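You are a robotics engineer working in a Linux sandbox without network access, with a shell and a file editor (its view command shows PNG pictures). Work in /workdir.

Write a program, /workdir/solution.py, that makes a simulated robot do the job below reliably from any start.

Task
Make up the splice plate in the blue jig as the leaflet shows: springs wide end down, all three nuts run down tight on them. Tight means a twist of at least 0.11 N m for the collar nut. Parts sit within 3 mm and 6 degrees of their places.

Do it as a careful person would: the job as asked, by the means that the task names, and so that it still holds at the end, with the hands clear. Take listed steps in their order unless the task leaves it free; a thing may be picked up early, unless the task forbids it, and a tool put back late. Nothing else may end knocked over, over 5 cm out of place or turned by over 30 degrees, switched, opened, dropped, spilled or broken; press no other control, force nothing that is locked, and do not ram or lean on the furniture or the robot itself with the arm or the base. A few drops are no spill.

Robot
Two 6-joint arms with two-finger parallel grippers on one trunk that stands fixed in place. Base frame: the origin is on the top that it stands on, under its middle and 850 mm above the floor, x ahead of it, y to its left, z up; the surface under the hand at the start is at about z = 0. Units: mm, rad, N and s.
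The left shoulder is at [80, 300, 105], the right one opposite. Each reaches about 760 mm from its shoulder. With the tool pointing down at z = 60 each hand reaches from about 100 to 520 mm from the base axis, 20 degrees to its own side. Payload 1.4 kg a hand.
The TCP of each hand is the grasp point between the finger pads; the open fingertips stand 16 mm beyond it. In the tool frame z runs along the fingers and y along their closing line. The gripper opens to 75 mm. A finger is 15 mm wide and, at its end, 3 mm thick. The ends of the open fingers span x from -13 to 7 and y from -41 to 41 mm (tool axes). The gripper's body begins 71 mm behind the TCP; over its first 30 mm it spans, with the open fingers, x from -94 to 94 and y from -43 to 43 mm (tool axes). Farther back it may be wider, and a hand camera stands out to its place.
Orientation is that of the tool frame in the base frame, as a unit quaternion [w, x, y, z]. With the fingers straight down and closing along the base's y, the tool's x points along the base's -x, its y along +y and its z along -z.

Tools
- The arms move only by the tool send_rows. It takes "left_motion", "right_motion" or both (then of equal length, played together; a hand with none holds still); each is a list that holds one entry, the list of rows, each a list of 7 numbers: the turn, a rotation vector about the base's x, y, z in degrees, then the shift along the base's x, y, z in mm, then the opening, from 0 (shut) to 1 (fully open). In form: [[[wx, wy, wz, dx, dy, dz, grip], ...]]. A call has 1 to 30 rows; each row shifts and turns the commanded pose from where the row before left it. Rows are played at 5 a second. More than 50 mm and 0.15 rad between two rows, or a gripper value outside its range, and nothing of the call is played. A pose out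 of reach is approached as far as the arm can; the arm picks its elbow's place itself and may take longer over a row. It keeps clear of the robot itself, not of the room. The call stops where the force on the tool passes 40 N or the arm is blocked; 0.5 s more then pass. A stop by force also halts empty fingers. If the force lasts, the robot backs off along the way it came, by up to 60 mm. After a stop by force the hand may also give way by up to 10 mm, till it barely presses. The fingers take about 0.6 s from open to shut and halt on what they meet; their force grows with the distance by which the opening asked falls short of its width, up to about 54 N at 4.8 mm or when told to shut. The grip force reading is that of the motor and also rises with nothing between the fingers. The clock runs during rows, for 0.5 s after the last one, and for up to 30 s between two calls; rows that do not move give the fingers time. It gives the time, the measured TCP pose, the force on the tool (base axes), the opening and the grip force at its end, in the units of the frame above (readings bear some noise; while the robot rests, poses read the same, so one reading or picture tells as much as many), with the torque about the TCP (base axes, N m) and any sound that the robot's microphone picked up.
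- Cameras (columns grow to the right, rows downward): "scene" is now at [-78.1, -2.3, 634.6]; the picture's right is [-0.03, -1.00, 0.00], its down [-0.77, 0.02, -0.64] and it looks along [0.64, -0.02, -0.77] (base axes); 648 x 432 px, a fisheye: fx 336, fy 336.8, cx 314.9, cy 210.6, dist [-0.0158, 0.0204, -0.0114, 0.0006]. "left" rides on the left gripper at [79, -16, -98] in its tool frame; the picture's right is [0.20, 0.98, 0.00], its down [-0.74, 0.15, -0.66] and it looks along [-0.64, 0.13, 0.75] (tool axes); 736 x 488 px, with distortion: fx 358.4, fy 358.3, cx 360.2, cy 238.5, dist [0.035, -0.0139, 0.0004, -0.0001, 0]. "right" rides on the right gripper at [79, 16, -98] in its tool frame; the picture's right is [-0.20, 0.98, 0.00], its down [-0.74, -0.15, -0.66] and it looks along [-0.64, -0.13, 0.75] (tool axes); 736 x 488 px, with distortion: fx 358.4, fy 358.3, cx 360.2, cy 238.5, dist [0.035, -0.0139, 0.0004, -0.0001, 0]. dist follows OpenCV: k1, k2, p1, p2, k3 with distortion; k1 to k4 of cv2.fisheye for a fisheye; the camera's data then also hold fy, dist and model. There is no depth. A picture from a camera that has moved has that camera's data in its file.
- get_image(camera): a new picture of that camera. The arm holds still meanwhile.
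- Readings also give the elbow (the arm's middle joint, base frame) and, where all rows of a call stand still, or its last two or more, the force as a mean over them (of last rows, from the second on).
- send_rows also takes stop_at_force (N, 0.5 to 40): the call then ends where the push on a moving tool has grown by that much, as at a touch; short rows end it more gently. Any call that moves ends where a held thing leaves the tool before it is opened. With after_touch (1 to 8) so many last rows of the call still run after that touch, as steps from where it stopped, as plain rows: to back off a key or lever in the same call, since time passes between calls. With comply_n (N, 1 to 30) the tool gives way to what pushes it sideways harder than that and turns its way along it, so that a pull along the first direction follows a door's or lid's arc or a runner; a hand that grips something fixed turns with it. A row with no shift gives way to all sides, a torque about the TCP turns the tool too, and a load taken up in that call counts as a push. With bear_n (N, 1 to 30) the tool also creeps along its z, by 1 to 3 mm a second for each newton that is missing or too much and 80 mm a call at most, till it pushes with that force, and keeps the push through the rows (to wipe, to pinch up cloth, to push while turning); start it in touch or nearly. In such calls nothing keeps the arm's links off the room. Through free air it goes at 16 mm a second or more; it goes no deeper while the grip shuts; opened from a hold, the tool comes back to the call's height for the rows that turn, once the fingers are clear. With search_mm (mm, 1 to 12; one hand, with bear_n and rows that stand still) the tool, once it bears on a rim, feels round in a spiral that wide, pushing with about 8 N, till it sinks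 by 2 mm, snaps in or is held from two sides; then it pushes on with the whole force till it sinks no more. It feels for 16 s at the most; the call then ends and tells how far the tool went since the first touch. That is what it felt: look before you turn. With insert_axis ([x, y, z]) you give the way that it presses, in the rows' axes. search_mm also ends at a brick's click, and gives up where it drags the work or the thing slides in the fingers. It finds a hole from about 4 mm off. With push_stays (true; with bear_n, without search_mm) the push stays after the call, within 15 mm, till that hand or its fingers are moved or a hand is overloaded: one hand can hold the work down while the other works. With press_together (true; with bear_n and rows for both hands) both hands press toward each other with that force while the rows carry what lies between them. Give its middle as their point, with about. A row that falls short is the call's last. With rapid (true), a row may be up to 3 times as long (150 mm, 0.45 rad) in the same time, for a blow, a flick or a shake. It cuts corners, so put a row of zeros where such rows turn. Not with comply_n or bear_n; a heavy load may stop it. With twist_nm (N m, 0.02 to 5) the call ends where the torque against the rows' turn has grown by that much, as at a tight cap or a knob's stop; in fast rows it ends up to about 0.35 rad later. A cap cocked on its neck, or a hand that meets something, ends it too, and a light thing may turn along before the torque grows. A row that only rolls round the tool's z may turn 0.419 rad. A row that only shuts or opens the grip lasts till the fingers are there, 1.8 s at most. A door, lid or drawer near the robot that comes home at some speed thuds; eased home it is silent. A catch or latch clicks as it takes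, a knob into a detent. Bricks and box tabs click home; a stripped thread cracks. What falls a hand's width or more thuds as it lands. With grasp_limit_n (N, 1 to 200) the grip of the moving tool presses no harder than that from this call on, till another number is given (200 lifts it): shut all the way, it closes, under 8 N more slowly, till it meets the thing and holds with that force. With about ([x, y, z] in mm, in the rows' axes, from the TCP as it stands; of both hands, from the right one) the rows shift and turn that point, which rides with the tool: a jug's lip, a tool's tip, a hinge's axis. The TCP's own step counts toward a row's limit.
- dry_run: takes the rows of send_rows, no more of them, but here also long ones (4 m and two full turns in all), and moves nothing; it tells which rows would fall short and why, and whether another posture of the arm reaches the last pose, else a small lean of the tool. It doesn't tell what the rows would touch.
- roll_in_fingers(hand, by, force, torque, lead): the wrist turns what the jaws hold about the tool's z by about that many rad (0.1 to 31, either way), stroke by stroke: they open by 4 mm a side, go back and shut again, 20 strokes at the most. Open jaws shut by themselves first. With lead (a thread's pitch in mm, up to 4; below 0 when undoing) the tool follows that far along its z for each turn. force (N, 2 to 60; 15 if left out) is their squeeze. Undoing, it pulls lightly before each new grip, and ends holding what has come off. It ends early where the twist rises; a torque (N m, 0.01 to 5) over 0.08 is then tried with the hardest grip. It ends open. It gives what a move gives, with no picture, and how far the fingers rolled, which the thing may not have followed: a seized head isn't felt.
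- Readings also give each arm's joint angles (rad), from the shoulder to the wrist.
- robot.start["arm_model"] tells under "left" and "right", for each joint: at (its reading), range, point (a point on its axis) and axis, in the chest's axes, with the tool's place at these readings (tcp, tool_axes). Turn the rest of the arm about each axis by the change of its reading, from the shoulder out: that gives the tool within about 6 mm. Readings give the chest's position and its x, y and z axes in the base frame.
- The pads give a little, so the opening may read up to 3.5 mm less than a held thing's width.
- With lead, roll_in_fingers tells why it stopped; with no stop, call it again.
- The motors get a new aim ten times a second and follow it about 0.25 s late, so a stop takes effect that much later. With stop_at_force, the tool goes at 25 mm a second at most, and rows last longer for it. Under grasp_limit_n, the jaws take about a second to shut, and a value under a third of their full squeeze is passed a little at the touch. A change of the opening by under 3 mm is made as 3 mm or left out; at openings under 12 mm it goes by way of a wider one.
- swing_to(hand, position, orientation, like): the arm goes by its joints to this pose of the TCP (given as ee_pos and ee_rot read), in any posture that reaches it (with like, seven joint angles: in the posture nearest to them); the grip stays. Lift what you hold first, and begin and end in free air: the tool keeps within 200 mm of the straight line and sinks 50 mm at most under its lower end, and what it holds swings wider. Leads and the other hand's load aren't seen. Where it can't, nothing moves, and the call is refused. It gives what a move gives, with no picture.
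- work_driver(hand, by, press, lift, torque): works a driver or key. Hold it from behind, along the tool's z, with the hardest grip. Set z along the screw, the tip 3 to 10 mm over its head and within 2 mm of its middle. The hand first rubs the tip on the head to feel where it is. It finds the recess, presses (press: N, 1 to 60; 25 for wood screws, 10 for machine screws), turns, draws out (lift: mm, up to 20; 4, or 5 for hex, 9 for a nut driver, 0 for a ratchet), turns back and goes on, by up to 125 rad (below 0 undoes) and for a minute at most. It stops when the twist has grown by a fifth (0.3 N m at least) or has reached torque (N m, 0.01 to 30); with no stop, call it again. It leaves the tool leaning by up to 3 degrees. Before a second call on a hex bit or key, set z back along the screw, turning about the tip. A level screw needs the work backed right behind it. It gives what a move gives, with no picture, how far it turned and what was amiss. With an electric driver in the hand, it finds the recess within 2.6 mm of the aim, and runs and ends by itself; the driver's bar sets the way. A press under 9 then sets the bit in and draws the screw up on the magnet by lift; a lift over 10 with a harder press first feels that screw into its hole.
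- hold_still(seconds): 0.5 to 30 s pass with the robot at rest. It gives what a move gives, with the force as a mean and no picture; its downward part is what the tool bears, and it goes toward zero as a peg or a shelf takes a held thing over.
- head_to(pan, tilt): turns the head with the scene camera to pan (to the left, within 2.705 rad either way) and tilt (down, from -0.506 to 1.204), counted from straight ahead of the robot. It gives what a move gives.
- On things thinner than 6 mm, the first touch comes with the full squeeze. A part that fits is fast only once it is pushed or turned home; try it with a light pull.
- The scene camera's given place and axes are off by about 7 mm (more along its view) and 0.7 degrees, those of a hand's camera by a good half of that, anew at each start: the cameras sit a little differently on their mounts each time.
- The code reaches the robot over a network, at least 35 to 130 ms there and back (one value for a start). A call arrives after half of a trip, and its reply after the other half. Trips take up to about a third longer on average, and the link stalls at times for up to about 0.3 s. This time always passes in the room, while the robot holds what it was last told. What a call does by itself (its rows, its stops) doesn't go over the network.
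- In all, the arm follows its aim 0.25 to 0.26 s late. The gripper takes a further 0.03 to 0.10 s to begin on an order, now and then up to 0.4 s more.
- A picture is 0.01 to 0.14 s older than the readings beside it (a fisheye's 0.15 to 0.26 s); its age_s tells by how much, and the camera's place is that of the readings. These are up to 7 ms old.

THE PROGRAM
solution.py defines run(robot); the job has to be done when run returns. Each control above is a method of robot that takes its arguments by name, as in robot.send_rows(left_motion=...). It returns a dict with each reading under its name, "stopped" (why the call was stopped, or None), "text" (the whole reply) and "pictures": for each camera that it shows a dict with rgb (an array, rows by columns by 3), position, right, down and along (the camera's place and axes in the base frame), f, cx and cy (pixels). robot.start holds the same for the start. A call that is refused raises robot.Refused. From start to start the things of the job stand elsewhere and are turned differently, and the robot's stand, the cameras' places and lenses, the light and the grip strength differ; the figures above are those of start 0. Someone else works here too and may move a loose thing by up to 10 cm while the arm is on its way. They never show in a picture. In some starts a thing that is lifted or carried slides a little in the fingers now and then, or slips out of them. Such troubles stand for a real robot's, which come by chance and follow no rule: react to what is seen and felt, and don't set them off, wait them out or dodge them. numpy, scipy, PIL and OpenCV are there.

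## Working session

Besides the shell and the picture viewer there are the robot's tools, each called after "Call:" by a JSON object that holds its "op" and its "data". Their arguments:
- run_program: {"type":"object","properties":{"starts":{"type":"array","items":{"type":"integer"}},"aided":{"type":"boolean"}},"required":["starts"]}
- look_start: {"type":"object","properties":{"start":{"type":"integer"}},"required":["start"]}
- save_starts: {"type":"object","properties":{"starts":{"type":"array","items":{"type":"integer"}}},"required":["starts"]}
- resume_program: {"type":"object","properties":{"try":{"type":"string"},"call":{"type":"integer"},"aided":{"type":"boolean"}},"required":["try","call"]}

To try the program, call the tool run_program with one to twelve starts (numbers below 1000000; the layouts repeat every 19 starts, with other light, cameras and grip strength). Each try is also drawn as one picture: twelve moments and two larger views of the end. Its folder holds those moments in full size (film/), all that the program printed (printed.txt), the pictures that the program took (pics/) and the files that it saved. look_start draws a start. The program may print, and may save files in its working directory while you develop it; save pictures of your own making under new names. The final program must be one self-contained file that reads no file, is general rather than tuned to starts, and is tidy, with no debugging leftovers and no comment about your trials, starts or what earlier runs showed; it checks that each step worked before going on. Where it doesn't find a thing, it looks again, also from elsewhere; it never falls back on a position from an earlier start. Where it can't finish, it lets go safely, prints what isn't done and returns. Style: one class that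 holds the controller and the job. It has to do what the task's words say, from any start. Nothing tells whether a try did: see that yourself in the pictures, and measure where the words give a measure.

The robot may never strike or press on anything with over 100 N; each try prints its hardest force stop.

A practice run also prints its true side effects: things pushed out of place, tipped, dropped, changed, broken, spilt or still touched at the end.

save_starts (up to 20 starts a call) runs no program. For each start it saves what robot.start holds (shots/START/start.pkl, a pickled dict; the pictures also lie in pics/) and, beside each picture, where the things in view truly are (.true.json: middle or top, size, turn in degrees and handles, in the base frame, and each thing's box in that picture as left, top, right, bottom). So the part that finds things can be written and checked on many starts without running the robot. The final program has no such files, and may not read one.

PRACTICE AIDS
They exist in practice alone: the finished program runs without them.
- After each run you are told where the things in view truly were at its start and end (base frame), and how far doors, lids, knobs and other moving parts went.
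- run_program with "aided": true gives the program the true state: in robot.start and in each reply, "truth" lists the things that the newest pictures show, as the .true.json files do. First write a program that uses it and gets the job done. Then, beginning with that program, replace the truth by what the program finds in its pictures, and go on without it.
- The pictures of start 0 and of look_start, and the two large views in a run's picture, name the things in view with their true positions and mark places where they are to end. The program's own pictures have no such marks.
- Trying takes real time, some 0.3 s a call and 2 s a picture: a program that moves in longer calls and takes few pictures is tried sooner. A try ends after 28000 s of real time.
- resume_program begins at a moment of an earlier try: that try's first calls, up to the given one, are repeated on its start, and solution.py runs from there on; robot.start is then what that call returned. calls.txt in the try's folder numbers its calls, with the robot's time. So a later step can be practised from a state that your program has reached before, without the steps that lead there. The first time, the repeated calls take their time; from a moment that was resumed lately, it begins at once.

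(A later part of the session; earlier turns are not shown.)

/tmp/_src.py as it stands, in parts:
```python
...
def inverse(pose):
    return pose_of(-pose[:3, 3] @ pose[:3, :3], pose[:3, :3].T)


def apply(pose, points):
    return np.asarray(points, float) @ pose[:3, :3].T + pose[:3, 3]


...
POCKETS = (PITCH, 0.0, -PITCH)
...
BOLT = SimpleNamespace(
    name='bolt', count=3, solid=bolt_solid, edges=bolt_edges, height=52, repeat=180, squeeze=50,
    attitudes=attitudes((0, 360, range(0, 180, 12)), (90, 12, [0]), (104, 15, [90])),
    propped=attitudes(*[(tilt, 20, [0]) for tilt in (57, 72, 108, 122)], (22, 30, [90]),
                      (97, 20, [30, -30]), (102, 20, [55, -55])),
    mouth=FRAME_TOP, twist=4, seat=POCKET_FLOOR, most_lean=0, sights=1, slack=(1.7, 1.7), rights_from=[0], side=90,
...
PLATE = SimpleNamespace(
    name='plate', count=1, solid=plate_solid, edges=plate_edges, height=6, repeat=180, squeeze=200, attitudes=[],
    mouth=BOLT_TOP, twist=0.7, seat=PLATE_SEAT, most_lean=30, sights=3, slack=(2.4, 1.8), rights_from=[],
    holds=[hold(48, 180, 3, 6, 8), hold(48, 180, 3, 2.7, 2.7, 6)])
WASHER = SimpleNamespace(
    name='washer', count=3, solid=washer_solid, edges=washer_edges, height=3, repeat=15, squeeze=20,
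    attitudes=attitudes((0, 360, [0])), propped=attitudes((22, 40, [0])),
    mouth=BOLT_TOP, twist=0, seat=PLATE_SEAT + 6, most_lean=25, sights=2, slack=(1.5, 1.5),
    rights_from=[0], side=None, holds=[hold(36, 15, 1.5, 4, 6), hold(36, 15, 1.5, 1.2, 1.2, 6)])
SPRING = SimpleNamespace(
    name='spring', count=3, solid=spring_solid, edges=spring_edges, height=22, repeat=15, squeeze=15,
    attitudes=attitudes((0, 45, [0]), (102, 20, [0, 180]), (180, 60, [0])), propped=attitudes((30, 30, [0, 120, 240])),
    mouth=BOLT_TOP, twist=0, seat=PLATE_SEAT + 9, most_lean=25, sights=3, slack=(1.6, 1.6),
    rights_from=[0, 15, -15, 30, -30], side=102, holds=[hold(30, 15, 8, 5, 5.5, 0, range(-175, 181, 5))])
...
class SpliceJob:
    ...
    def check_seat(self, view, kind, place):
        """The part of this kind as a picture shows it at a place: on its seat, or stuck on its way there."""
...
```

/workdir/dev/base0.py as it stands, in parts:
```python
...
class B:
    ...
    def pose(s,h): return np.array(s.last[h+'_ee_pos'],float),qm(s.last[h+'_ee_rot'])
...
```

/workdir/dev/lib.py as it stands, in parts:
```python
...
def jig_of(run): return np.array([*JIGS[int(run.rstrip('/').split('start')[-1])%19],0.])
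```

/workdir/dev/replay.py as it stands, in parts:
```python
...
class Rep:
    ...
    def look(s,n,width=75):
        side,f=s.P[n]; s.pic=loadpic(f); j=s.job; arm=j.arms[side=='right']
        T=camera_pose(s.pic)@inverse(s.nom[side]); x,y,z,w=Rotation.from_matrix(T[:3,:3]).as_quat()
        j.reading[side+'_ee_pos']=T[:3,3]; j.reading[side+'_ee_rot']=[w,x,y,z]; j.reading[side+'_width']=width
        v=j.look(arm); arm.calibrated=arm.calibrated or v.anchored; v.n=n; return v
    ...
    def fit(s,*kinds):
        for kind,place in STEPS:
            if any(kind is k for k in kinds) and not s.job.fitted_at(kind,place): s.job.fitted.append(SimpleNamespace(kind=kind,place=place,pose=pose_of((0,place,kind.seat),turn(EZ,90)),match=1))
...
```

View /workdir/v/a.png

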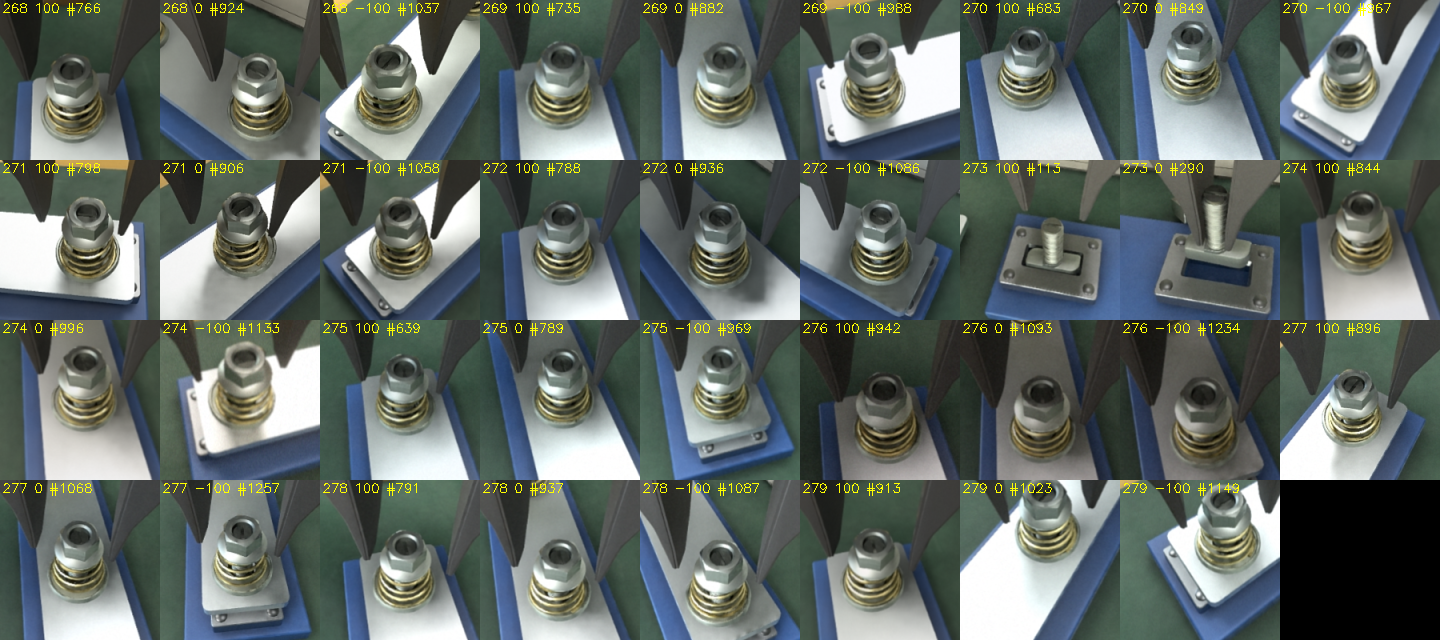

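```bash
cd /workdir; cat src/75_handle.py src/80_nuts.py
```

```text
    # ---------------------------------------------------------------------------------- handling

    def approach(self, thing, place):
        """Brings a hand over a loose thing and measures it; returns the move that is planned for it."""
        kind, swings, guessed = thing.kind, [SWINGS[(thing.failures + glance) % 3] for glance in (0, 2)], False
        for visit in range(6):
            before, view = thing.pose, None
            move = (visit or thing.failures < 2 or has_entered(thing, place)) and self.plan(thing, place)
            if move:
                arm = move.grip.arm
                arm.grip = min(1.0, move.grip.opening / FULL_OPENING)
                self.travel(arm, backed(before @ move.grip.pose, APPROACH))
                view = self.look(arm)
            elif swings:
                view = self.inspect_point(middle(kind, before), 210, swings.pop())
            elif lean_of(before) > 8 and not guessed:
                # What seems to lie out of reach may stand upright, nearer by on the same line of sight.
                thing.pose, guessed = resting(thing.eye, kind, np.eye(3), middle(kind, before), BOARD_TOP), True
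            else:
                break
            if view:
                self.locate(view, thing, doubt=True)
            if move and self.follow(thing, before, move.grip):
                return move
        raise RuntimeError(f'the {kind.name} cannot be gripped where it lies')

    def follow(self, thing, before, grip):
        """Carries a grip over to a thing's new measure; tells whether that is near enough for the grip to do."""
        repeat = thing.kind.repeat if thing.kind.repeat > 15 and lean_of(before) < 60 else 2
        goal = max((thing.pose @ pose_of(rotation=turn(EZ, own)) for own in range(0, 360, repeat)),
                   key=lambda pose: np.sum(pose[:3, :3] * before[:3, :3])) @ grip.pose
        step, grip.pose = step_between(before @ grip.pose, goal), inverse(thing.pose) @ goal
        return (np.linalg.norm(step[:3]) < 14 and np.linalg.norm(step[3:]) < 12
                and self.awkwardness(grip.arm, goal, grip.opening, thing, grip.give + 2) < np.inf)

    def hover(self, kind, grip, goal):
        """Brings the open fingers just over a part that they are to grip at a pose, and takes a picture there."""
        self.glide(grip.arm, backed(goal, kind.height - grip.hold.level + grip.hold.bite + 6), 8, rest=1)
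        return self.look(grip.arm)

    def close_on(self, kind, grip, goal, within):
        """Feels the open fingers down to within that many mm of a pose, and shuts them on a part."""
        # A part that lies flat is gripped with the fingertips just off what it lies on, which they feel for.
        arm, beyond = grip.arm, 3.5 if grip.hold.bite < 3 else 0.0
        short = self.advance(arm, backed(goal, -beyond), goal[:3, 2], beyond + 2.5 if beyond else None, 4 + beyond)
        if short > 8:
            raise RuntimeError(f'the fingers met something on their way to the {kind.name}')
        if beyond:
            self.ease_off(arm)
        elif short < 1:
            self.settle(arm, goal, within, 3)
        self.set_opening(arm, 0, grasp_limit_n=kind.squeeze)
        if abs(self.opening(arm) - grip.hold.width) > 3.5:
            raise RuntimeError(f'the fingers closed badly on the {kind.name}')

    def take(self, thing, grip):
        """Takes hold of a loose thing that the hand is over."""
        arm, kind, before = grip.arm, thing.kind, thing.pose
        self.locate(self.hover(kind, grip, before @ grip.pose), thing)
        self.tried.append(pose_of(middle(kind, thing.pose) - middle(kind, before)) @ before @ grip.pose)
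        self.close_on(kind, grip, self.tried[-1], 1.5)
        held, yaw = inverse(self.tool(arm)) @ thing.pose, bearing(thing.pose[:3, 0])
        held[1, 3] -= apply(held, EZ * grip.hold.level)[1]
        arm.held = altered(thing, pose=held, width=self.opening(arm), home=thing.pose, free_push=np.inf,
                           facing=turn(EZ, yaw - wrapped(yaw - 90, kind.repeat)))
        self.loose, self.tried = without(self.loose, thing), self.tried[:-1]

    def ease_off(self, arm):
        """Raises the tool until it has just left what it pressed on."""
        start = self.tool(arm)[2, 3]
        for _ in range(6):
            if self.tool(arm)[2, 3] < start + 0.4:
                self.play(arm, [np.r_[0, 0, 0.6, 0, 0, 0]])

    def lift(self, arm, height=30.0):
        self.glide(arm, self.eased(arm, shifted(self.tool(arm), EZ * height)), 6)

    def withdraw(self, arm, wider=14.0):
        """Opens the fingers and draws the hand back along them."""
        self.set_opening(arm, self.opening(arm) + wider)
        self.glide(arm, backed(self.tool(arm), 25), 6)
        self.glide(arm, self.eased(arm, backed(self.tool(arm), APPROACH - 25)), 10, rest=1)

    def let_go(self, arm):
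        """Leaves the held thing where it is, among the loose ones, and returns it."""
        thing, arm.held = arm.held, None
        thing.pose, thing.match = self.tool(arm) @ thing.pose, 1.0
        self.loose.append(thing)
        self.withdraw(arm)
        return thing

    def lay_down(self, arm, goals_for):
        """Sets the held part down at the best of the poses that suit its grip, else where it came from."""
        self.check_load(self.look(arm))
        goals = goals_for(SimpleNamespace(arm=arm, pose=inverse(arm.held.pose)))
        _, goal = self.best_goal(arm, arm.held, arm.held.pose, goals, self.opening(arm) + 12, give=4.0)
        goal = arm.held.home if goal is None else goal
        self.travel(arm, shifted(self.eased(arm, goal @ inverse(arm.held.pose)), EZ * 40))
        self.check_load(self.look(arm))
        for _ in range(3):
            if self.advance(arm, shifted(self.eased(arm, goal @ inverse(arm.held.pose)), EZ * -12), free=26) < 18:
                break
        thing = self.let_go(arm)
        self.locate(self.look(arm), thing, doubt=True)

    @staticmethod
    def over(arm, spot, height):
        """The tool's pose that holds its part upright over a spot, with its underside at a height."""
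        return pose_of((*spot, height), arm.held.facing) @ inverse(arm.held.pose)

    def underside(self, arm):
        return (self.tool(arm) @ arm.held.pose)[2, 3]

    def wriggle(self, arm):
        """Presses the held part lightly, and circles and twists it, so that it slips off a rim that it sticks on."""
        start, share = self.underside(arm), np.linspace(0, 1, 25)
        swell, angle, zero = np.sin(np.pi * share), 4 * np.pi * share, np.zeros(25)
        path = np.c_[2.8 * swell * np.cos(angle), 2.8 * swell * np.sin(angle), -PRESS * np.minimum(1, 5 * share),
                     zero, zero, arm.held.kind.twist * swell * np.sin(1.5 * angle)]
        self.play(arm, [*np.diff(path, axis=0), STILL])
        self.play(arm, [np.r_[0, 0, 0.8 * max(0.0, PRESS + self.underside(arm) - start), 0, 0, 0]])

    def enter(self, arm, place):
        """Brings the held part over its place and feels it into the pocket or onto the bolt."""
        kind, spot = arm.held.kind, (0, place)
        _, seat = self.best_goal(arm, arm.held, arm.held.pose, self.seats(kind, place), self.opening(arm) + 12)
        if seat is None:
            raise RuntimeError(f'the {kind.name} lies awkwardly in the fingers')
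        arm.held.facing = seat[:3, :3]
        self.travel(arm, self.over(arm, spot, kind.mouth + 32))
        view = self.look(arm)
        self.check_load(view)
        if kind not in (BOLT, PLATE):
            spot = self.check_bolt(view, place)
        for aim in np.add(spot, ((0, 0), (0, 0), (1.5, 0), (-1.5, 0), (0, 1.5), (0, -1.5))):
            self.advance(arm, self.over(arm, aim, kind.mouth + 7), free=3)
            self.check_load(self.look(arm))
            arm.held.free_push = self.push(arm, -EZ)
            inside = self.over(arm, aim, kind.mouth - 6)
            if self.advance(arm, inside, gate=7.5, press=kind is NUT) > 2 and kind is not NUT:
                self.wriggle(arm)
                self.advance(arm, inside, gate=np.inf, least=arm.held.free_push)
            if self.underside(arm) < entry_height(kind):
                return
            self.glide(arm, self.over(arm, aim, kind.mouth + 16), 6)
        raise RuntimeError(f'the {kind.name} does not enter its place')

    def lower(self, arm, place):
        """Brings a bolt or the plate that has entered its place down on the middle of its seat."""
        kind, spot = arm.held.kind, (0, place)
        if kind is PLATE:
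            self.advance(arm, self.over(arm, spot, kind.seat + 7), gate=np.inf, free=3)
            self.check_load(self.look(arm))
            self.settle(arm, self.over(arm, spot, max(self.underside(arm), kind.seat + 4)), 0.6, 4)
        for allowance in (3, 4.5, 4.5):
            self.advance(arm, self.over(arm, spot, kind.seat - 10), gate=np.inf, least=arm.held.free_push + TOUCH)
            aside, _, height = (self.tool(arm) @ arm.held.pose)[:3, 3]
            if abs(aside) > 3.5:
                break
            if height < kind.seat + allowance:
                if kind is BOLT:
                    self.settle(arm, self.over(arm, spot, height + 0.5), 0.6, 4)
                return
            self.wriggle(arm)
        raise RuntimeError(f'the {kind.name} does not go down to its seat')

    def lower_ring(self, arm, place):
        """Brings a ring down its bolt. It and the fingertips stay off the parts below, lest they drag them."""
        def above_seat(clearance):
            tips = apply(self.tool(arm), hand_points(round(self.opening(arm))))[:, 2].min()
            return self.over(arm, (0, place), kind.seat + clearance + max(0.0, self.underside(arm) - tips + 2))

        kind = arm.held.kind
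        self.advance(arm, above_seat(5), free=3, least=arm.held.free_push)
        if self.check_load(self.look(arm)) < TRACE or lean_of(self.tool(arm) @ arm.held.pose) > 12:
            raise RuntimeError(f'the {kind.name} has swung in the fingers')
        goal = above_seat(2)
        if self.advance(arm, goal, free=3) > 5:
            raise RuntimeError(f'the {kind.name} does not go down to its seat')
        self.settle(arm, goal, 0.5, 4)

    def check_set(self, arm, thing, place):
        """Measures how a part that the hand has just let go of lies at its place."""
        seen = self.inspect_place(thing.kind, place, self.look(arm))
        if seen.match < FAINT:
            self.forget(thing)
            raise RuntimeError(f'the {thing.kind.name} has not stayed at its place')
        thing.pose = seen.pose
        return thing

    def centre(self, ring, place):
        """Pinches a ring that lies beside the middle of its seat, so that the fingers push it there.

        A washer can only be pinched along the plate; across the plate it is slid in the fingers.
        """
        kind, offset = ring.kind, ring.pose[:2, 3] - (0, place)
        line, across = (EY[:2], offset[0]) if kind is WASHER else (unit(offset), 0.0)
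        home = SimpleNamespace(kind=kind, pose=pose_of((across, place, kind.seat)))
        self.loose, self.lost_at[kind.name] = without(self.loose, ring), ring.pose[:3, 3]
        grips = [grip for grip in self.grips(home, kind.most_lean)
                 if grip.hold is kind.holds[-1] and abs(grip.pose[:2, 1] @ line) > 0.95]
        move = self.best_move(home, grips, lambda _: self.seats(kind, place))
        if not move:
            raise RuntimeError(f'the {kind.name} cannot be gripped at its place')
        arm, goal = move.grip.arm, home.pose @ move.grip.pose
        arm.grip = move.grip.opening / FULL_OPENING
        self.travel(arm, backed(goal, APPROACH))
        self.look(arm)
        self.hover(kind, move.grip, goal)
        self.close_on(kind, move.grip, goal, 0.5)
        if abs(across) > 1:
            self.settle(arm, shifted(self.tool(arm), [-across, 0, 0.5]), 0.6, 4)
        self.withdraw(arm)
        self.loose.append(ring)
        del self.lost_at[kind.name]
        return self.check_set(arm, ring, place)

    # ------------------------------------------------------------------------- running nuts down

    def stroke_limits(self, arm, place):
        """The highest and the lowest yaw of the tool between which the arm can turn a nut at a place."""
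        spot = np.array([0, place, BOLT_TOP + 15])
        yaws = bearing(spot - self.base_of(arm)) + np.arange(-140, 141, 2)
        runs = groupby(yaws, lambda yaw: self.strain(arm, pose_of(spot, pointing(yaw))) < np.inf)
        longest = max((list(run) for free, run in runs if free), key=len)
        return longest[-1] - 2, longest[0] + 2

    @staticmethod
    def check_nut(view, nut, place):
        """Measures a nut on its bolt."""
        poses = [pose_of((0, place, nut.pose[2, 3] + rise), rotation)
                 for rotation, rise in product(NUT.attitudes[0], (-1.5, 1.5))]
        fit = best_fit(view, NUT, poses, shift_grid(2.5, 0.7), (1, 1, 2, 0.7, 0.7, 15))
        if fit.match < FAINT:
            raise RuntimeError('the nut is no longer on its bolt')
        nut.pose = shifted(fit.pose, EZ * (nut.pose[2, 3] - fit.pose[2, 3]) / 3)

    def regrip(self, arm, nut, place, yaw, highest, squeeze):
        """Opens the fingers, goes back from a yaw as far as the arm can, and grips the nut's flats at a new yaw."""
        def over(heading):
            flats = NUT.holds[0]
            return pose_of(apply(nut.pose, EZ * flats.level) + EZ * (FINGER_TIP - flats.bite + 1), pointing(heading))

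        def on_flats(heading):
            return min(highest, heading - wrapped(heading - bearing(nut.pose[:3, 0]), NUT.repeat))

        self.set_opening(arm, 36)
        self.settle(arm, over(yaw), 2.5, 2)
        start = on_flats(highest - 18)
        self.roll(arm, over(yaw), start - yaw, 16)
        self.check_nut(self.look(arm), nut, place)
        start = on_flats(start)
        for _ in range(2):
            self.settle(arm, over(start), 1.0, 3)
            self.set_opening(arm, 0, grasp_limit_n=squeeze)
            excess = self.opening(arm) - NUT.holds[0].width
            if abs(excess) < 3.5:
                return start
            # The fingers have met the flange below the flats, or the bolt above them.
            nut.pose = shifted(nut.pose, EZ * 2.5 * np.sign(excess))
            self.set_opening(arm, 36)
        raise RuntimeError('the fingers closed badly on the nut')

    def run_down(self, arm, place):
        """Screws the held nut down, stroke by stroke, until it is down and resists a slow turn as well."""
        def yaw_near(expected):
            return expected + wrapped(bearing(-self.tool(arm)[:3, 0]) - expected)

        highest, lowest_yaw = self.stroke_limits(arm, place)
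        held, arm.held, self.turning = arm.held, None, place
        nut = SimpleNamespace(kind=NUT, pose=self.tool(arm) @ held.pose)
        self.lost_at[NUT.name] = nut.pose[:3, 3]
        yaw, run, stalls = yaw_near((highest + lowest_yaw) / 2), 0.0, 0
        for stroke in range(24):
            degrees = max(lowest_yaw - yaw, -60 if stalls else -360)
            sink = -degrees / 360 * THREAD_LEAD + (1.5 if 0 < run < 700 else 0)
            ran = self.roll(arm, self.tool(arm), degrees, 4 if stalls else 16, sink, twist_nm=TIGHT)
            if stroke == 0 and nut.pose[2, 3] > BOLT_TOP - 4:
                # A nut may wander on the bolt's tip before it catches the thread; it is steered back.
                self.look(arm)
                aside = (self.fitted_at(BOLT, place).pose - self.tool(arm) @ held.pose)[:3, 3] * [1, 1, 0]
                self.settle(arm, shifted(self.tool(arm), aside), 1.2, 3)
            turned, stalls = yaw_near(yaw + degrees / 2) - yaw, 0 if ran else stalls + 1
            nut.pose, run = nudged(nut.pose, np.r_[0, 0, turned / 360 * THREAD_LEAD, 0, 0, turned]), run - turned
            low = run > 1500 or nut.pose[2, 3] < NUT_DOWN + 3
            if stalls >= 2 and low:
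                self.withdraw(arm)
                del self.lost_at[NUT.name]
                return nut
            yaw = self.regrip(arm, nut, place, yaw + turned, highest, 40 if stalls or low else 15)
        raise RuntimeError('the nut does not run down')
```

```bash
cd /workdir; cat src/85_job.py src/70_measure.py; sed -n 60,201p src/25_parts.py
```

```text
    # ----------------------------------------------------------------------------------- the job

    def fitted_at(self, kind, place):
        return next((thing for thing in self.fitted if thing.kind is kind and thing.place == place), None)

    def undone(self):
        """The leaflet's steps that remain, in their order."""
        return [step for step in STEPS if not self.fitted_at(*step)]

    def leeway(self, kind, place):
        """How much more than its slack a part may lie aside: a little more each time it has been set right."""
        return 0.3 * self.touch_ups[kind.name, place]

    def next_part(self, kind, place):
        """The loose part to go on with: one that is at the place already, else the most promising."""
        def candidates():
            return [thing for thing in self.loose if thing.kind is kind]

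        def rank(thing):
            away = np.linalg.norm(thing.pose[:2, 3] - (0, place)) > 25
            return away, thing.failures, thing.match < FAIR, self.is_surplus(thing), -thing.pose[1, 3]

        lost_at = self.lost_at.pop(kind.name, None)
        if lost_at is not None:
            if np.linalg.norm(lost_at[:2] - (0, place)) < 60:
                seen = self.inspect_place(kind, place)
                if seen.match > FAIR:
                    self.loose.append(seen)
            self.unseen = dict.fromkeys(SWINGS, LOOKOUTS[np.linalg.norm(LOOKOUTS - lost_at, axis=1).argsort()])
            self.search([kind], FAIR, near=lost_at)
        if not any(promising(thing) for thing in candidates()):
            self.search([kind], FAINT)
        if not candidates():
            raise RuntimeError(f'no {kind.name} was found')
        return min(candidates(), key=rank)

    def bring(self, thing, place):
        """Sets a loose thing in at its place and returns it; or only lays it down better, and returns None."""
        thing.failures += 1
        kind, move = thing.kind, self.approach(thing, place)
        arm, entered = move.grip.arm, has_entered(thing, place)
        self.take(thing, move.grip)
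        if not move.direct:
            arm.held.failures = min(0, arm.held.failures - 2)
            self.lift(arm)
            self.lay_down(arm, move.goals_for)
            return None
        if not entered:
            self.lift(arm)
            self.enter(arm, place)
        if kind is NUT:
            return self.run_down(arm, place)
        (self.lower_ring if kind in RINGS else self.lower)(arm, place)
        return self.check_set(arm, self.let_go(arm), place)

    def attempt(self, kind, place):
        """Moves one part of a kind toward its place; tells whether it now sits there."""
        thing = self.next_part(kind, place)
        if not sits(thing, place, self.leeway(kind, place)):
            self.touch_ups[kind.name, place] += has_entered(thing, place)
            thing = (self.centre if kind in RINGS and is_down(thing, place) else self.bring)(thing, place)
            if not thing or (kind is not NUT and not sits(thing, place, self.leeway(kind, place))):
                return False
        thing.place = place
        self.loose = [other for other in self.loose if not clash(thing, other)]
        self.fitted.append(thing)
        return True

    def still_sits(self, kind, place):
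        """Looks, once, whether a fitted part has been moved since; if so, it counts as loose again."""
        if (kind.name, place) in self.reviewed:
            return True
        seen, fitted = self.inspect_place(kind, place), self.fitted_at(kind, place)
        self.reviewed.add((kind.name, place))
        if seen.match > FAIR and not sits(seen, place, self.leeway(kind, place) + 0.4):
            self.loose.append(seen)
        elif kind is SPRING and seen.match < FAINT:
            self.forget(fitted)
        else:
            return True
        self.fitted = without(self.fitted, fitted)
        return False

    def recover(self, place):
        """After trouble, sets down what a hand still holds and draws the hands up."""
        self.turning = None
        for arm in self.arms:
            if arm.held:
                kind, before = arm.held.kind, altered(arm.held, pose=arm.held.home)
                if is_down(before, place):
                    self.let_go(arm)
                    continue
                self.glide(arm, self.lifted(arm, self.tool(arm)), 8)
                spots = [] if kind is PLATE else self.relay_spots(before, place)
                self.lay_down(arm, partial(self.lay_goals, kind, tilts=kind.rights_from, spots=spots))
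            elif not arm.parked and self.tool(arm)[2, 3] < TRAVEL_HEIGHT + 10:
                self.withdraw(arm, 12 if arm.grip == 0 else 0)

    def fit(self, kind, place):
        """Gets one part to its place in spite of troubles, unless a part below it has to be set right first."""
        below = [(PLATE, 0.0), (WASHER, place)] if kind is SPRING else [(SPRING, place)] if kind is NUT else []
        trouble, self.tried, self.unseen = None, [], dict.fromkeys(SWINGS, LOOKOUTS)
        for _ in range(20):
            if self.reading['time_s'] > PATIENCE:
                raise RuntimeError(trouble or 'the job has taken too long')
            try:
                if trouble:
                    self.recover(place)
                trouble = None
                if not all(self.still_sits(*step) for step in below) or self.attempt(kind, place):
                    return
            except self.troubles as error:
                trouble = error
        raise RuntimeError(trouble or f'the {kind.name} does not come to sit at its place')

    def stand_clear(self):
        """Leaves both hands empty and away from the work."""
        with suppress(*self.troubles):
            self.recover(0.0)
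        for arm in self.arms:
            with suppress(*self.troubles):
                if arm.held:
                    self.advance(arm, shifted(self.tool(arm), -EZ * self.tool(arm)[2, 3]))
                    self.let_go(arm)
                self.park(arm)

    def work(self):
        """Does the whole job, and says how it ended."""
        try:
            self.find_jig()
            for arm in self.arms:
                self.calibrate(arm)
            if not self.working():
                raise RuntimeError('neither hand camera finds the jig')
            self.search(PARTS, FAIR, swings=[0])
            while self.undone():
                self.fit(*self.undone()[0])
        except self.troubles as error:
            print(f'Stopped, as {error}.')
        self.stand_clear()
        undone = Counter(kind.name for kind, _ in self.undone())
        if undone:
            print('Not fitted:', ', '.join(f'{count} x {name}' for name, count in undone.items()))
        else:
            print('The splice plate is made up and its three nuts are tight.')


def run(robot):
    SpliceJob(robot).work()

    # --------------------------------------------------------------------------------- measuring

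    @staticmethod
    def refit(view, thing, screen=None):
        """A loose thing fitted anew, near to where and how it was last seen."""
        kind, level = thing.kind, abs(thing.pose[2, 2]) > 0.99
        poses = [pose_of(thing.pose[:3, 3], rotation) for family in kind.attitudes for rotation in family
                 if level and rotation[2, 2] * thing.pose[2, 2] > 0.98]
        poses = poses or [nudged(thing.pose, np.r_[0, 0, 0, 0, 0, yaw]) for yaw in (-4, 0, 4)]
        tilt = 0.7 if level else 4
        return best_fit(view, kind, poses, shift_grid(13, 1), (3, 3, 2, tilt, tilt, 15), screen)

    def locate(self, view, thing, doubt=False):
        """Measures a loose thing in a close picture that does not hide it; in doubt, also how it may lie otherwise."""
        kind, screen = thing.kind, self.screen(view.arm, view.tool)
        if shown_share(view, thing, screen) < 0.5 and not any(has_entered(thing, place) for place in POCKETS):
            return
        rest = view if kind is PLATE or on_jig(thing) else self.quiet(view, thing)
        best = self.refit(rest, thing, screen)
        enough = FAIR if on_jig(thing) else SURE if not doubt else 0.75 if lean_of(thing.pose) < 8 else np.inf
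        if best.match < enough:
            other = (find_plate(view) if kind is PLATE else
                     recognise(self.quiet(view, thing), middle(kind, thing.pose), [kind], self.ground, 16))
            best = other if other.match > max(FAINT, best.match - 0.04 * doubt) else best
        if best.match < FAINT and (best.match < TRACE or thing.match < FAIR or is_bare_board(view, best)):
            self.forget(thing)
            self.scan(view)
            raise RuntimeError(f'the {kind.name} is no longer where it was seen')
        same = np.linalg.norm(middle(kind, best.pose) - middle(kind, thing.pose)) < 8
        thing.pose, thing.match, thing.eye = best.pose, max(best.match, same * thing.match), view.pose[:3, 3]
        # A thing that was misjudged from afar may be known twice.
        for other in without(self.loose, thing):
            if other.kind is kind and gap(other.pose, thing.pose) < 70 and shown_share(view, other, screen) > 0.8:
                if self.refit(hushed(view, fixture_edges(), [thing]), other, screen).match < TRACE:
                    self.loose = without(self.loose, other)

    def forget(self, thing):
        """Drops a thing from those that are known; if it was surely there, it is sought round that place."""
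        self.loose = without(self.loose, thing)
        self.vacated.append(middle(thing.kind, thing.pose))
        if thing.match > FAIR:
            self.lost_at[thing.kind.name] = self.vacated[-1]

    def check_load(self, view):
        """Measures how the held part lies in the fingers, in which it may have slid or swung; returns the match."""
        arm, tool = view.arm, view.tool
        kind, pose = arm.held.kind, tool @ arm.held.pose
        bare = altered(view, clear=np.ones_like(view.clear))
        others = self.screen(arm, tool, arm.held)

        def screen(points):
            return np.minimum(finger_solid(apply(inverse(tool), points), view.opening) - 0.8, others(points))

        across, pad = tool[:3, 1], backed(tool, 3 - FINGER_TIP)
        down = unit(-EZ + across[2] * across)
        axes = np.array([np.cross(across, down), across, down]).T
        sigmas = (2, 0.5, 1.5, 0.7, 2.5, 4 if kind in (BOLT, SPRING) else 0.7)
        depths, yaws = (range(-6, 31, 3), (-20, 0, 20)) if kind is BOLT else (range(-6, 10, 3), [0])
        best = refined(bare, kind, pose, sigmas, screen, axes)
        for slides, pitches, margin in ((depths if kind is BOLT else [0], [0], 0.04), (depths, [0], 0.1),
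                                        (depths, [-4, 4] if kind is PLATE else [-30, -14, 14, 30], 0.14)):
            if margin < 0.1 or best.match < 0.38:
                starts = [nudged(pad, np.r_[slide * down, pitch * across]) @ inverse(pad) @ pose
                          @ pose_of(rotation=turn(EZ, yaw)) for slide, pitch, yaw in product(slides, pitches, yaws)]
                other = best_fit(bare, kind, starts, shift_grid(5, 0.7, [axes[:, 0]]), sigmas, screen, axes)
                best = other if other.match > max(best.match + margin, FAINT) else best
        if best.match > TRACE:
            arm.held.pose = inverse(tool) @ best.pose
        return best.match

    def check_bolt(self, view, place):
        """Measures where the tip of the bolt at a place is, by what shows of it above the other parts."""
        bolt, *above = [thing for thing in self.fitted if thing.place == place or thing.kind is PLATE]
        top = max(thing.kind.seat + thing.kind.height for thing in above)
        others = self.screen(view.arm, view.tool, bolt)
        upright = pose_of((*bolt.pose[:2, 3], BOLT.seat), turn(EZ, 90))
        fit = refined(view, BOLT, upright, (1.2, 1.2, 0.3, 0.3, 0.3, 2),
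                      lambda points: np.minimum(others(points), points[..., 2] - top - 1))
        if fit.match > 0.3:
            bolt.pose = fit.pose
        return apply(bolt.pose, EZ * BOLT.height)[:2]

    def check_seat(self, view, kind, place):
        """The part of this kind as a picture shows it at a place: on its seat, or stuck on its way there."""
        screen = self.screen(view.arm, view.tool, self.fitted_at(kind, place))
        rotations = kind.attitudes[0] if kind in (SPRING, NUT) else [turn(EZ, 90)]
        heights = np.arange(kind.seat, NUT_DOWN - 1, -2.5) if kind is NUT else [kind.seat]
        poses = [pose_of((0, place, height), rotation) for height, rotation in product(heights, rotations)]
        sigmas = (2, 2, 1.5 if kind is NUT else 0.3, 0.7, 0.7, 15 if len(rotations) > 1 else 2)
        seen = best_fit(view, kind, poses, shift_grid(2 if kind in (BOLT, NUT) else 5, 0.7), sigmas, screen)
        if kind is BOLT:
            poses = [nudged(pose_of((0, place, height), turn(EZ, 90)), np.r_[0, 0, 0, turn_step])
                     for height, turn_step in product((FRAME_TOP - 4, FRAME_TOP), shift_grid(20, 10))]
            stuck = best_fit(view, kind, poses, shift_grid(4, 1), (2, 2, 1, 4, 4, 6), screen)
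            seen = stuck if stuck.match > seen.match + 0.06 else seen
        return NOTHING if is_feigned(view, seen, place) else seen

    def inspect_place(self, kind, place, *views):
        """The part of this kind at a place, by these pictures and by as many more from other sides as it takes."""
        sights = [self.check_seat(view, kind, place) for view in views]
        for swing, end in zip(SWINGS[::-1], (105, -105, 0)):
            if sum(sight.match > FAIR for sight in sights) < kind.sights:
                view = self.inspect_point(np.array([0, place + end * (kind is PLATE), kind.seat + 10]), 190, swing)
                if view:
                    sights.append(self.check_seat(view, kind, place))
        return merged(sights)
    bore = np.interp(z, [0, 1, 11.7, 13], [6.2, 5, 5, 6.2])
    return np.minimum(tube(points, np.interp(z, [1, 4.2], [13, 9]), bore, 0, 4.2),
                      np.maximum(flats, tube(points, 22 - np.maximum(z, 11.6), bore, 0, 13)))


def nut_edges(_eye):
    rim = circle(1, 0, 12)[:, :2] * np.tile([10.4, 9.0], 6)[:, None]
    edges = [polyline(np.c_[rim, np.tile(z, 6)], 2, closed=True) for z in ((3.6, 4.2), (11.6, 12.75))]
    edges += [polyline([(*corner, 3.6), (*corner, 11.6)], 2.5) for corner in rim[::2]]
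    return np.vstack(edges + [circle(13, 0, 36), circle(13, 1.1, 36), circle(5.05, 11.7, 20), circle(5.05, 1.3, 20)])


def attitudes(*families):
    """The ways a part may lie, from (tilt, step between the tilt's directions, turns about its own axis)."""
    return [[turn(EZ, direction) @ turn(EX, tilt) @ turn(EZ, own) for direction in range(0, 360, step) for own in turns]
            for tilt, step, turns in families]


def hold(width, step, level, bite, depth, cost=0.0, leans=range(-45, 46, 5)):
    """A way to grip a part across this width, every step degrees round it and at these leans to its axis.

    The level of the part lies a bite behind the fingertips, which go at most depth below that level.
    """
    return SimpleNamespace(width=width, step=step, level=level, bite=bite, depth=depth, cost=cost, leans=leans)


# Each kind of part:
# - looks the same after a turn of repeat degrees, and is squeezed with that many N;
# - lies in one of its attitudes (the first is upright), or propped on something;
# - enters its place at the height mouth, twisted to and fro by twist if it sticks, and rests at seat;
# - is set in with the width of its first hold, and with the tool leaning by most_lean at most;
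# - is measured there in that many sights, and set right if it lies more than slack (x, y) beside its place;
# - comes to stand when let go at one of the tilts rights_from, and lies on its side at the tilt side.

BOLT = SimpleNamespace(
    name='bolt', count=3, solid=bolt_solid, edges=bolt_edges, height=52, repeat=180, squeeze=50,
    attitudes=attitudes((0, 360, range(0, 180, 12)), (90, 12, [0]), (104, 15, [90])),
    propped=attitudes(*[(tilt, 20, [0]) for tilt in (57, 72, 108, 122)], (22, 30, [90]),
                      (97, 20, [30, -30]), (102, 20, [55, -55])),
    mouth=FRAME_TOP, twist=4, seat=POCKET_FLOOR, most_lean=0, sights=1, slack=(1.7, 1.7), rights_from=[0], side=90,
    holds=[hold(11.5, 15, 27, 8, 10, 0, range(-100, 101, 5)),
           hold(11.5, 15, 41, 6, 20, 4, [*range(-135, -5, 5), *range(10, 151, 5)])])
PLATE = SimpleNamespace(
    name='plate', count=1, solid=plate_solid, edges=plate_edges, height=6, repeat=180, squeeze=200, attitudes=[],
    mouth=BOLT_TOP, twist=0.7, seat=PLATE_SEAT, most_lean=30, sights=3, slack=(2.4, 1.8), rights_from=[],
    holds=[hold(48, 180, 3, 6, 8), hold(48, 180, 3, 2.7, 2.7, 6)])
WASHER = SimpleNamespace(
    name='washer', count=3, solid=washer_solid, edges=washer_edges, height=3, repeat=15, squeeze=20,
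    attitudes=attitudes((0, 360, [0])), propped=attitudes((22, 40, [0])),
    mouth=BOLT_TOP, twist=0, seat=PLATE_SEAT + 6, most_lean=25, sights=2, slack=(1.5, 1.5),
    rights_from=[0], side=None, holds=[hold(36, 15, 1.5, 4, 6), hold(36, 15, 1.5, 1.2, 1.2, 6)])
SPRING = SimpleNamespace(
    name='spring', count=3, solid=spring_solid, edges=spring_edges, height=22, repeat=15, squeeze=15,
    attitudes=attitudes((0, 45, [0]), (102, 20, [0, 180]), (180, 60, [0])), propped=attitudes((30, 30, [0, 120, 240])),
    mouth=BOLT_TOP, twist=0, seat=PLATE_SEAT + 9, most_lean=25, sights=3, slack=(1.6, 1.6),
    rights_from=[0, 15, -15, 30, -30], side=102, holds=[hold(30, 15, 8, 5, 5.5, 0, range(-175, 181, 5))])
NUT = SimpleNamespace(
    name='nut', count=3, solid=nut_solid, edges=nut_edges, height=13, repeat=60, squeeze=25,
    attitudes=attitudes((0, 360, [0, 15, 30, 45]), (180, 360, [0, 20, 40]), (110, 15, [0])),
    propped=attitudes((37, 30, [0, 30]), (145, 40, [0])),
    mouth=BOLT_TOP, twist=0, seat=BOLT_TOP - 0.5, most_lean=0, sights=1, rights_from=[0, 20, -20, 40, -40], side=110,
    holds=[hold(19, 60, 8.5, 3.5, 3.8), hold(20, 15, 8.5, 3.5, 3.8, 7),
           hold(26, 30, 0.5, 3.5, 7, 0, [*range(-175, -55, 5), *range(60, 181, 5)])])
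PLATE_UNDERSIDE = np.array(list(product(range(-120, 121, 4), range(-20, 21, 5), [0])))
PARTS, RINGS = (BOLT, PLATE, WASHER, SPRING, NUT), (WASHER, SPRING)
STEPS = [(kind, place) for kind in PARTS for place in (POCKETS if kind.count > 1 else [0.0])]
NOTHING = SimpleNamespace(kind=None, match=0.0)
TRACE, FAINT, FAIR, SURE = 0.26, 0.33, 0.45, 0.55
THREAD_LEAD, NUT_DOWN, TIGHT = 1.75, SPRING.seat + SPRING.height, 0.18


@lru_cache(None)
def outermost(edges_of):
    """The points on a part's edges as seen from two sides."""
    return np.vstack([edges_of(EX * 999)[:, :3], edges_of(EY * 999)[:, :3]])


@lru_cache(None)
def skin(edges_of):
    """A sparse set of points on a part."""
    points = outermost(edges_of)
    return points[np.unique(np.round(points / 5), axis=0, return_index=True)[1]]


def points_on(thing):
    return apply(thing.pose, skin(thing.kind.edges))


def altered(record, **changes):
    return SimpleNamespace(**{**vars(record), **changes})


def without(things, one):
    return [thing for thing in things if thing is not one]


def middle(kind, pose):
    return apply(pose, EZ * kind.height / 2)


def clash(thing, other):
    """Whether two things that were seen cannot both be there."""
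    if PLATE in (thing.kind, other.kind):
        return thing.kind is other.kind
    return np.linalg.norm(middle(thing.kind, thing.pose) - middle(other.kind, other.pose)) < 21


def on_jig(thing):
    return jig_solid(np.r_[middle(thing.kind, thing.pose)[:2], BOARD_TOP]) < 0


def entry_height(kind):
    """The height of a part's underside below which its pocket or bolt holds it."""
    return max(kind.mouth - 4, kind.seat + 4.5)


def has_entered(thing, place):
    x, y, z = thing.pose[:3, 3]
    return lean_of(thing.pose) < 6 and np.hypot(x, y - place) < 7 and z < entry_height(thing.kind)


def is_down(thing, place):
    """Whether a part other than a nut lies on its seat."""
    return thing.kind is not NUT and has_entered(thing, place) and thing.pose[2, 3] < thing.kind.seat + 3


def sits(thing, place, leeway):
    """Whether a part lies on the middle of its seat."""
    offset = thing.pose[:2, 3] - (0, place)
    return is_down(thing, place) and np.linalg.norm(offset / np.add(thing.kind.slack, leeway)) < 1


def promising(thing):
    """Whether a thing that was seen is worth going on with, rather than looking for another."""
    return thing.failures < (6 if thing.match > SURE else 3)


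def lowest(kind, pose):
    """The height of a part's lowest point."""
    return apply(pose, outermost(kind.edges))[:, 2].min()
```

```bash
cd /workdir/dev; cat replay.py; cat endview.py; cat drift.py | head -50; ls ../runs/026_start269; grep -n "" ../runs/026_start269/calls.txt | tail -3
```

```text
# pseudo replay of an unaided run: poses from the pictures' own camera data
from lib import *
def pics(run):
    out={}
    for f in glob.glob(f'/workdir/runs/{run}/pics/*.png'):
        b=os.path.basename(f)[:-4]; n,s=b.split('_')[:2]
        if s!='scene' and int(n): out[int(n)]=(s,f[:-4])
    return dict(sorted(out.items()))
class Rep:
    Refused=KeyError
    def __init__(s,run):
        s.run=run; s.P=pics(run); s.start=pickle.load(open('/workdir/shots/0/start.pkl','rb'))
        s.nom={}
        for side in('left','right'):
            s.nom[side]=inverse(pose_of(s.start[side+'_ee_pos'],qm(s.start[side+'_ee_rot'])))@camera_pose(s.start['pictures'][side])
        s.job=j=SpliceJob(s); j.stand=pose_of(-jig_of(run)); j.reading=dict(s.start)
        for arm in j.arms:
            first=[loadpic(f'/workdir/runs/{run}/pics/000_{arm.side}')]+[loadpic(f) for n,(sd,f) in s.P.items() if sd==arm.side][:1]
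            j.calibrate_mount(arm,first)
    def get_image(s,camera): return {'pictures':{camera:s.pic}}
    def look(s,n,width=75):
        side,f=s.P[n]; s.pic=loadpic(f); j=s.job; arm=j.arms[side=='right']
        T=camera_pose(s.pic)@inverse(s.nom[side]); x,y,z,w=Rotation.from_matrix(T[:3,:3]).as_quat()
        j.reading[side+'_ee_pos']=T[:3,3]; j.reading[side+'_ee_rot']=[w,x,y,z]; j.reading[side+'_width']=width
        v=j.look(arm); arm.calibrated=arm.calibrated or v.anchored; v.n=n; return v
    def warm(s,upto):
        for n in s.P:
            if n<upto: s.look(n)
    def fit(s,*kinds):
        for kind,place in STEPS:
            if any(kind is k for k in kinds) and not s.job.fitted_at(kind,place): s.job.fitted.append(SimpleNamespace(kind=kind,place=place,pose=pose_of((0,place,kind.seat),turn(EZ,90)),match=1))
def tile(v,kind,pose,label,size=240,screen=None,dots=True):
    e=part_edges(v,kind,pose,screen); uv=project(v,placed(pose,kind.edges(EZ*999))[:,:3]); c=(uv.min(0)+uv.max(0))/2; r=(uv.max(0)-uv.min(0)).max()/2+18
    im=overlay(v,e if dots else e[:0],box=np.r_[c-r,c+r],size=size); im=cv2.resize(im,(size,size)); cv2.putText(im,label,(2,14),0,.45,(0,255,255),1); return im
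def grid(T,cols=6,f='/workdir/v/a.png'):
    while len(T)%cols: T.append(T[0]*0)
    cv2.imwrite(f,np.vstack([np.hstack(T[i:i+cols]) for i in range(0,len(T),cols)]))
# endview.py run.. : last close picture of each stack (cropped by the pictures' own camera data)
from replay import *
T=[]
for run in sys.argv[1:]:
    P=pics(run); J=jig_of(run)
    for place in POCKETS:
        pt=J+[0,place,58]
        for n in sorted(P,reverse=True):
            d=json.load(open(P[n][1]+'.json')); cam=camera_pose(d); loc=apply(inverse(cam),pt)
            if np.linalg.norm(loc)<172 and loc[2]>0 and abs(loc[0]/loc[2])<.2 and -.3<loc[1]/loc[2]<.1:
                im=cv2.imread(P[n][1]+'.png'); c=np.array([d['cx'],d['cy']])+d['f']*loc[:2]/loc[2]
                if not 100<c[1]<400: continue
                o=cv2.getRectSubPix(im,(200,200),(float(c[0]),float(c[1]))); o=cv2.rotate(o,cv2.ROTATE_180); o=cv2.resize(o,(160,160),interpolation=cv2.INTER_AREA)
                cv2.putText(o,f'{run[-3:]} {place:.0f} #{n}',(2,12),0,.42,(0,255,255),1); T.append(o); break
grid(T,9)
# drift.py run : history of the offsets of parts near their seats (truth), with the program's phase
import pickle,sys,numpy as np,re
JIGS={0:(280,100),1:(280,100),2:(280,0),3:(280,100),4:(230,50),5:(280,500),6:(230,150),7:(280,50),8:(230,100),9:(280,150),10:(280,100),11:(280,150),12:(230,100),13:(230,0),14:(230,200),15:(230,50),16:(280,150),17:(280,100),18:(280,200)}
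Z={'splice plate':40,'dished washer':44,'cone spring':57}
def hist(run):
    J=np.array([*JIGS[int(run.split('start')[1])%19],0]); H={}
    ph=[(int(l.split()[0]),l.split()[3][0]+l.split()[4][:-2]) for l in open(f'/workdir/runs/{run}/dev.txt') if 'ATTEMPT' in l]
    for name,n,k,e,_ in pickle.load(open(f'/workdir/runs/{run}/log.pkl','rb')):
        for t in e.get('truth',[]):
            if t['name'] in Z:
                c=np.array(t['centre'])-J; p=0 if 'plate' in t['name'] else int(round(c[1]/100))*100
                if abs(c[2]-Z[t['name']])<=1 and abs(c[0])<8 and abs(c[1]-p)<9 and abs(p)<=100:
                    h=H.setdefault((t['name'].split()[1],p),[]); o=(int(c[0]),int(c[1]-p))
                    if not h or h[-1][2]!=o: h.append((n,[q for m,q in ph if m<=n][-1],o))
    return H
if __name__=='__main__':
  for run in sys.argv[1:]:
    run=run.split('/')[-1]; print('==',run)
    for k,h in hist(run).items():
        if max(np.hypot(*x[2]) for x in h[-3:])>2.3: print('  ',k,' '.join('%d%s%s'%(n,p,str(o).replace(' ','')) for n,p,o in h[-9:]))
calls.txt
film
film.png
pics
printed.txt
solution.py
938:938 1337.2 s send_rows
939:939 1343.8 s send_rows
940:940 1344.5 s send_rows
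```

```bash
cd /workdir/dev; export OMP_NUM_THREADS=1 OPENBLAS_NUM_THREADS=1; cat > t269.py <<'E'
from replay import *
run=sys.argv[1]; r=Rep(run); j=r.job; J=jig_of(run)
ns=list(r.P); lo=int(sys.argv[2])
for n in ns[:14]: r.look(n)
for n in ns:
    if n<lo: continue
    if not j.fitted: r.fit(BOLT,PLATE,WASHER)
    v=r.look(n); out=[]
    for place in POCKETS:
        loc=apply(inverse(v.pose),np.array([0,place,55.]))
        if np.linalg.norm(loc)<260 and loc[2]>0 and abs(loc[0]/loc[2])<.6 and abs(loc[1]/loc[2])<.5:
            s=j.check_seat(v,SPRING,place)
            if s.match>.33: out.append('%4d:(%.1f,%.1f) m%.2f d%.0f'%(place,s.pose[0,3],s.pose[1,3]-place,s.match,np.linalg.norm(loc)))
    if out: print(n,r.P[n][0][0],int(v.anchored),' | '.join(out),flush=True)
E
timeout 500 python t269.py 026_start269 430
```

```text
500 l 1  100:(-1.0,-0.3) m0.66 d178
502 l 1  100:(0.0,-0.3) m0.73 d190
505 l 1  100:(-0.0,-0.5) m0.65 d192
510 l 1  100:(-0.5,-1.2) m0.65 d230
544 r 1    0:(3.5,-2.8) m0.67 d143
553 r 1    0:(-0.4,-0.0) m0.74 d188
557 l 1    0:(0.5,0.7) m0.77 d192
560 l 1  100:(-0.5,-1.3) m0.65 d230 |    0:(0.4,0.1) m0.62 d191
564 l 1    0:(-0.1,-0.1) m0.68 d227
605 r 1 -100:(1.5,-1.1) m0.66 d191
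607 r 1 -100:(2.0,-0.0) m0.71 d189
610 r 1    0:(-0.1,0.3) m0.71 d244 | -100:(1.6,-1.0) m0.76 d193
612 r 1 -100:(1.0,-1.4) m0.63 d188
614 r 1 -100:(1.7,-0.5) m0.73 d161
625 r 1 -100:(0.8,-0.3) m0.69 d185
627 r 1 -100:(1.6,0.2) m0.73 d191
630 r 1    0:(-0.1,0.5) m0.55 d245 | -100:(1.3,-0.3) m0.76 d191
634 l 1  100:(-0.0,-0.5) m0.78 d189 |    0:(0.5,-1.6) m0.55 d244
636 l 1  100:(0.3,-0.6) m0.68 d191
639 l 1  100:(-0.5,-0.6) m0.63 d192 |    0:(0.2,0.3) m0.63 d221
651 l 1  100:(0.5,-0.8) m0.68 d189
658 l 1  100:(0.6,-4.3) m0.47 d166
667 l 1  100:(1.1,3.7) m0.39 d158
671 l 1  100:(1.2,-3.6) m0.46 d156
679 l 1  100:(0.5,-3.4) m0.43 d157
686 l 1  100:(-1.1,-1.5) m0.40 d155
692 l 1  100:(0.2,-4.2) m0.43 d158
701 l 1  100:(-0.5,5.0) m0.45 d156
709 l 1  100:(-2.2,-0.5) m0.44 d154
717 l 1  100:(-1.2,2.6) m0.48 d153
727 l 1  100:(-0.9,1.3) m0.47 d151
735 l 1  100:(-1.0,-4.1) m0.45 d151
744 l 1    0:(1.1,0.6) m0.80 d192 | -100:(2.3,0.7) m0.55 d247
746 l 1    0:(1.1,-0.6) m0.64 d190
748 l 1    0:(0.7,-0.0) m0.68 d189 | -100:(0.8,2.8) m0.47 d229
773 r 1 -100:(2.6,0.6) m0.70 d186
789 r 1 -100:(2.9,0.7) m0.70 d190
802 l 1    0:(0.6,-0.7) m0.58 d189
810 l 1    0:(0.5,-0.8) m0.45 d164
816 l 1    0:(-1.3,-0.8) m0.45 d155 | -100:(1.6,-0.4) m0.61 d205
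820 l 1  100:(0.1,-2.5) m0.46 d224 |    0:(0.1,-3.9) m0.49 d156
828 l 1  100:(-0.2,-0.4) m0.52 d223 |    0:(0.6,-4.9) m0.42 d157
836 l 1  100:(-0.2,-0.1) m0.53 d223 |    0:(0.3,-3.5) m0.48 d156
846 l 1  100:(-0.3,0.1) m0.55 d223 |    0:(0.6,-0.3) m0.44 d156
853 l 1    0:(-1.5,-1.4) m0.52 d154
861 l 1  100:(-0.3,-0.6) m0.50 d223 |    0:(-0.5,-4.9) m0.43 d155
867 l 1  100:(-0.2,0.4) m0.50 d222 |    0:(-0.0,-1.6) m0.48 d154
873 l 1  100:(-0.3,0.0) m0.53 d219 |    0:(-0.1,-3.5) m0.46 d152
882 l 1    0:(0.5,4.4) m0.43 d152
891 l 1 -100:(1.2,0.7) m0.60 d193
893 l 1    0:(1.5,2.7) m0.55 d229 | -100:(1.4,0.4) m0.58 d192
895 l 0 -100:(1.7,0.4) m0.63 d190
907 r 1    0:(-1.0,3.2) m0.49 d245 | -100:(1.4,-0.0) m0.72 d197
913 r 1 -100:(4.8,-1.7) m0.52 d173
923 r 1 -100:(3.3,1.0) m0.58 d167
927 r 1    0:(-0.4,0.9) m0.50 d204 | -100:(4.6,0.7) m0.61 d164
935 r 1    0:(0.5,0.7) m0.57 d206 | -100:(4.7,0.8) m0.57 d166
942 r 1    0:(0.4,1.3) m0.53 d205 | -100:(3.5,1.3) m0.52 d165
949 r 1 -100:(3.3,0.3) m0.62 d166
958 r 1    0:(0.2,0.1) m0.50 d204 | -100:(4.3,-0.4) m0.52 d163
964 r 1    0:(0.4,0.8) m0.49 d204 | -100:(0.7,1.1) m0.56 d163
972 r 1    0:(0.3,0.5) m0.51 d203 | -100:(0.8,1.3) m0.55 d162
980 r 1 -100:(4.8,-1.8) m0.58 d161
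988 r 1    0:(0.7,0.6) m0.54 d196 | -100:(-1.6,1.2) m0.63 d157
```

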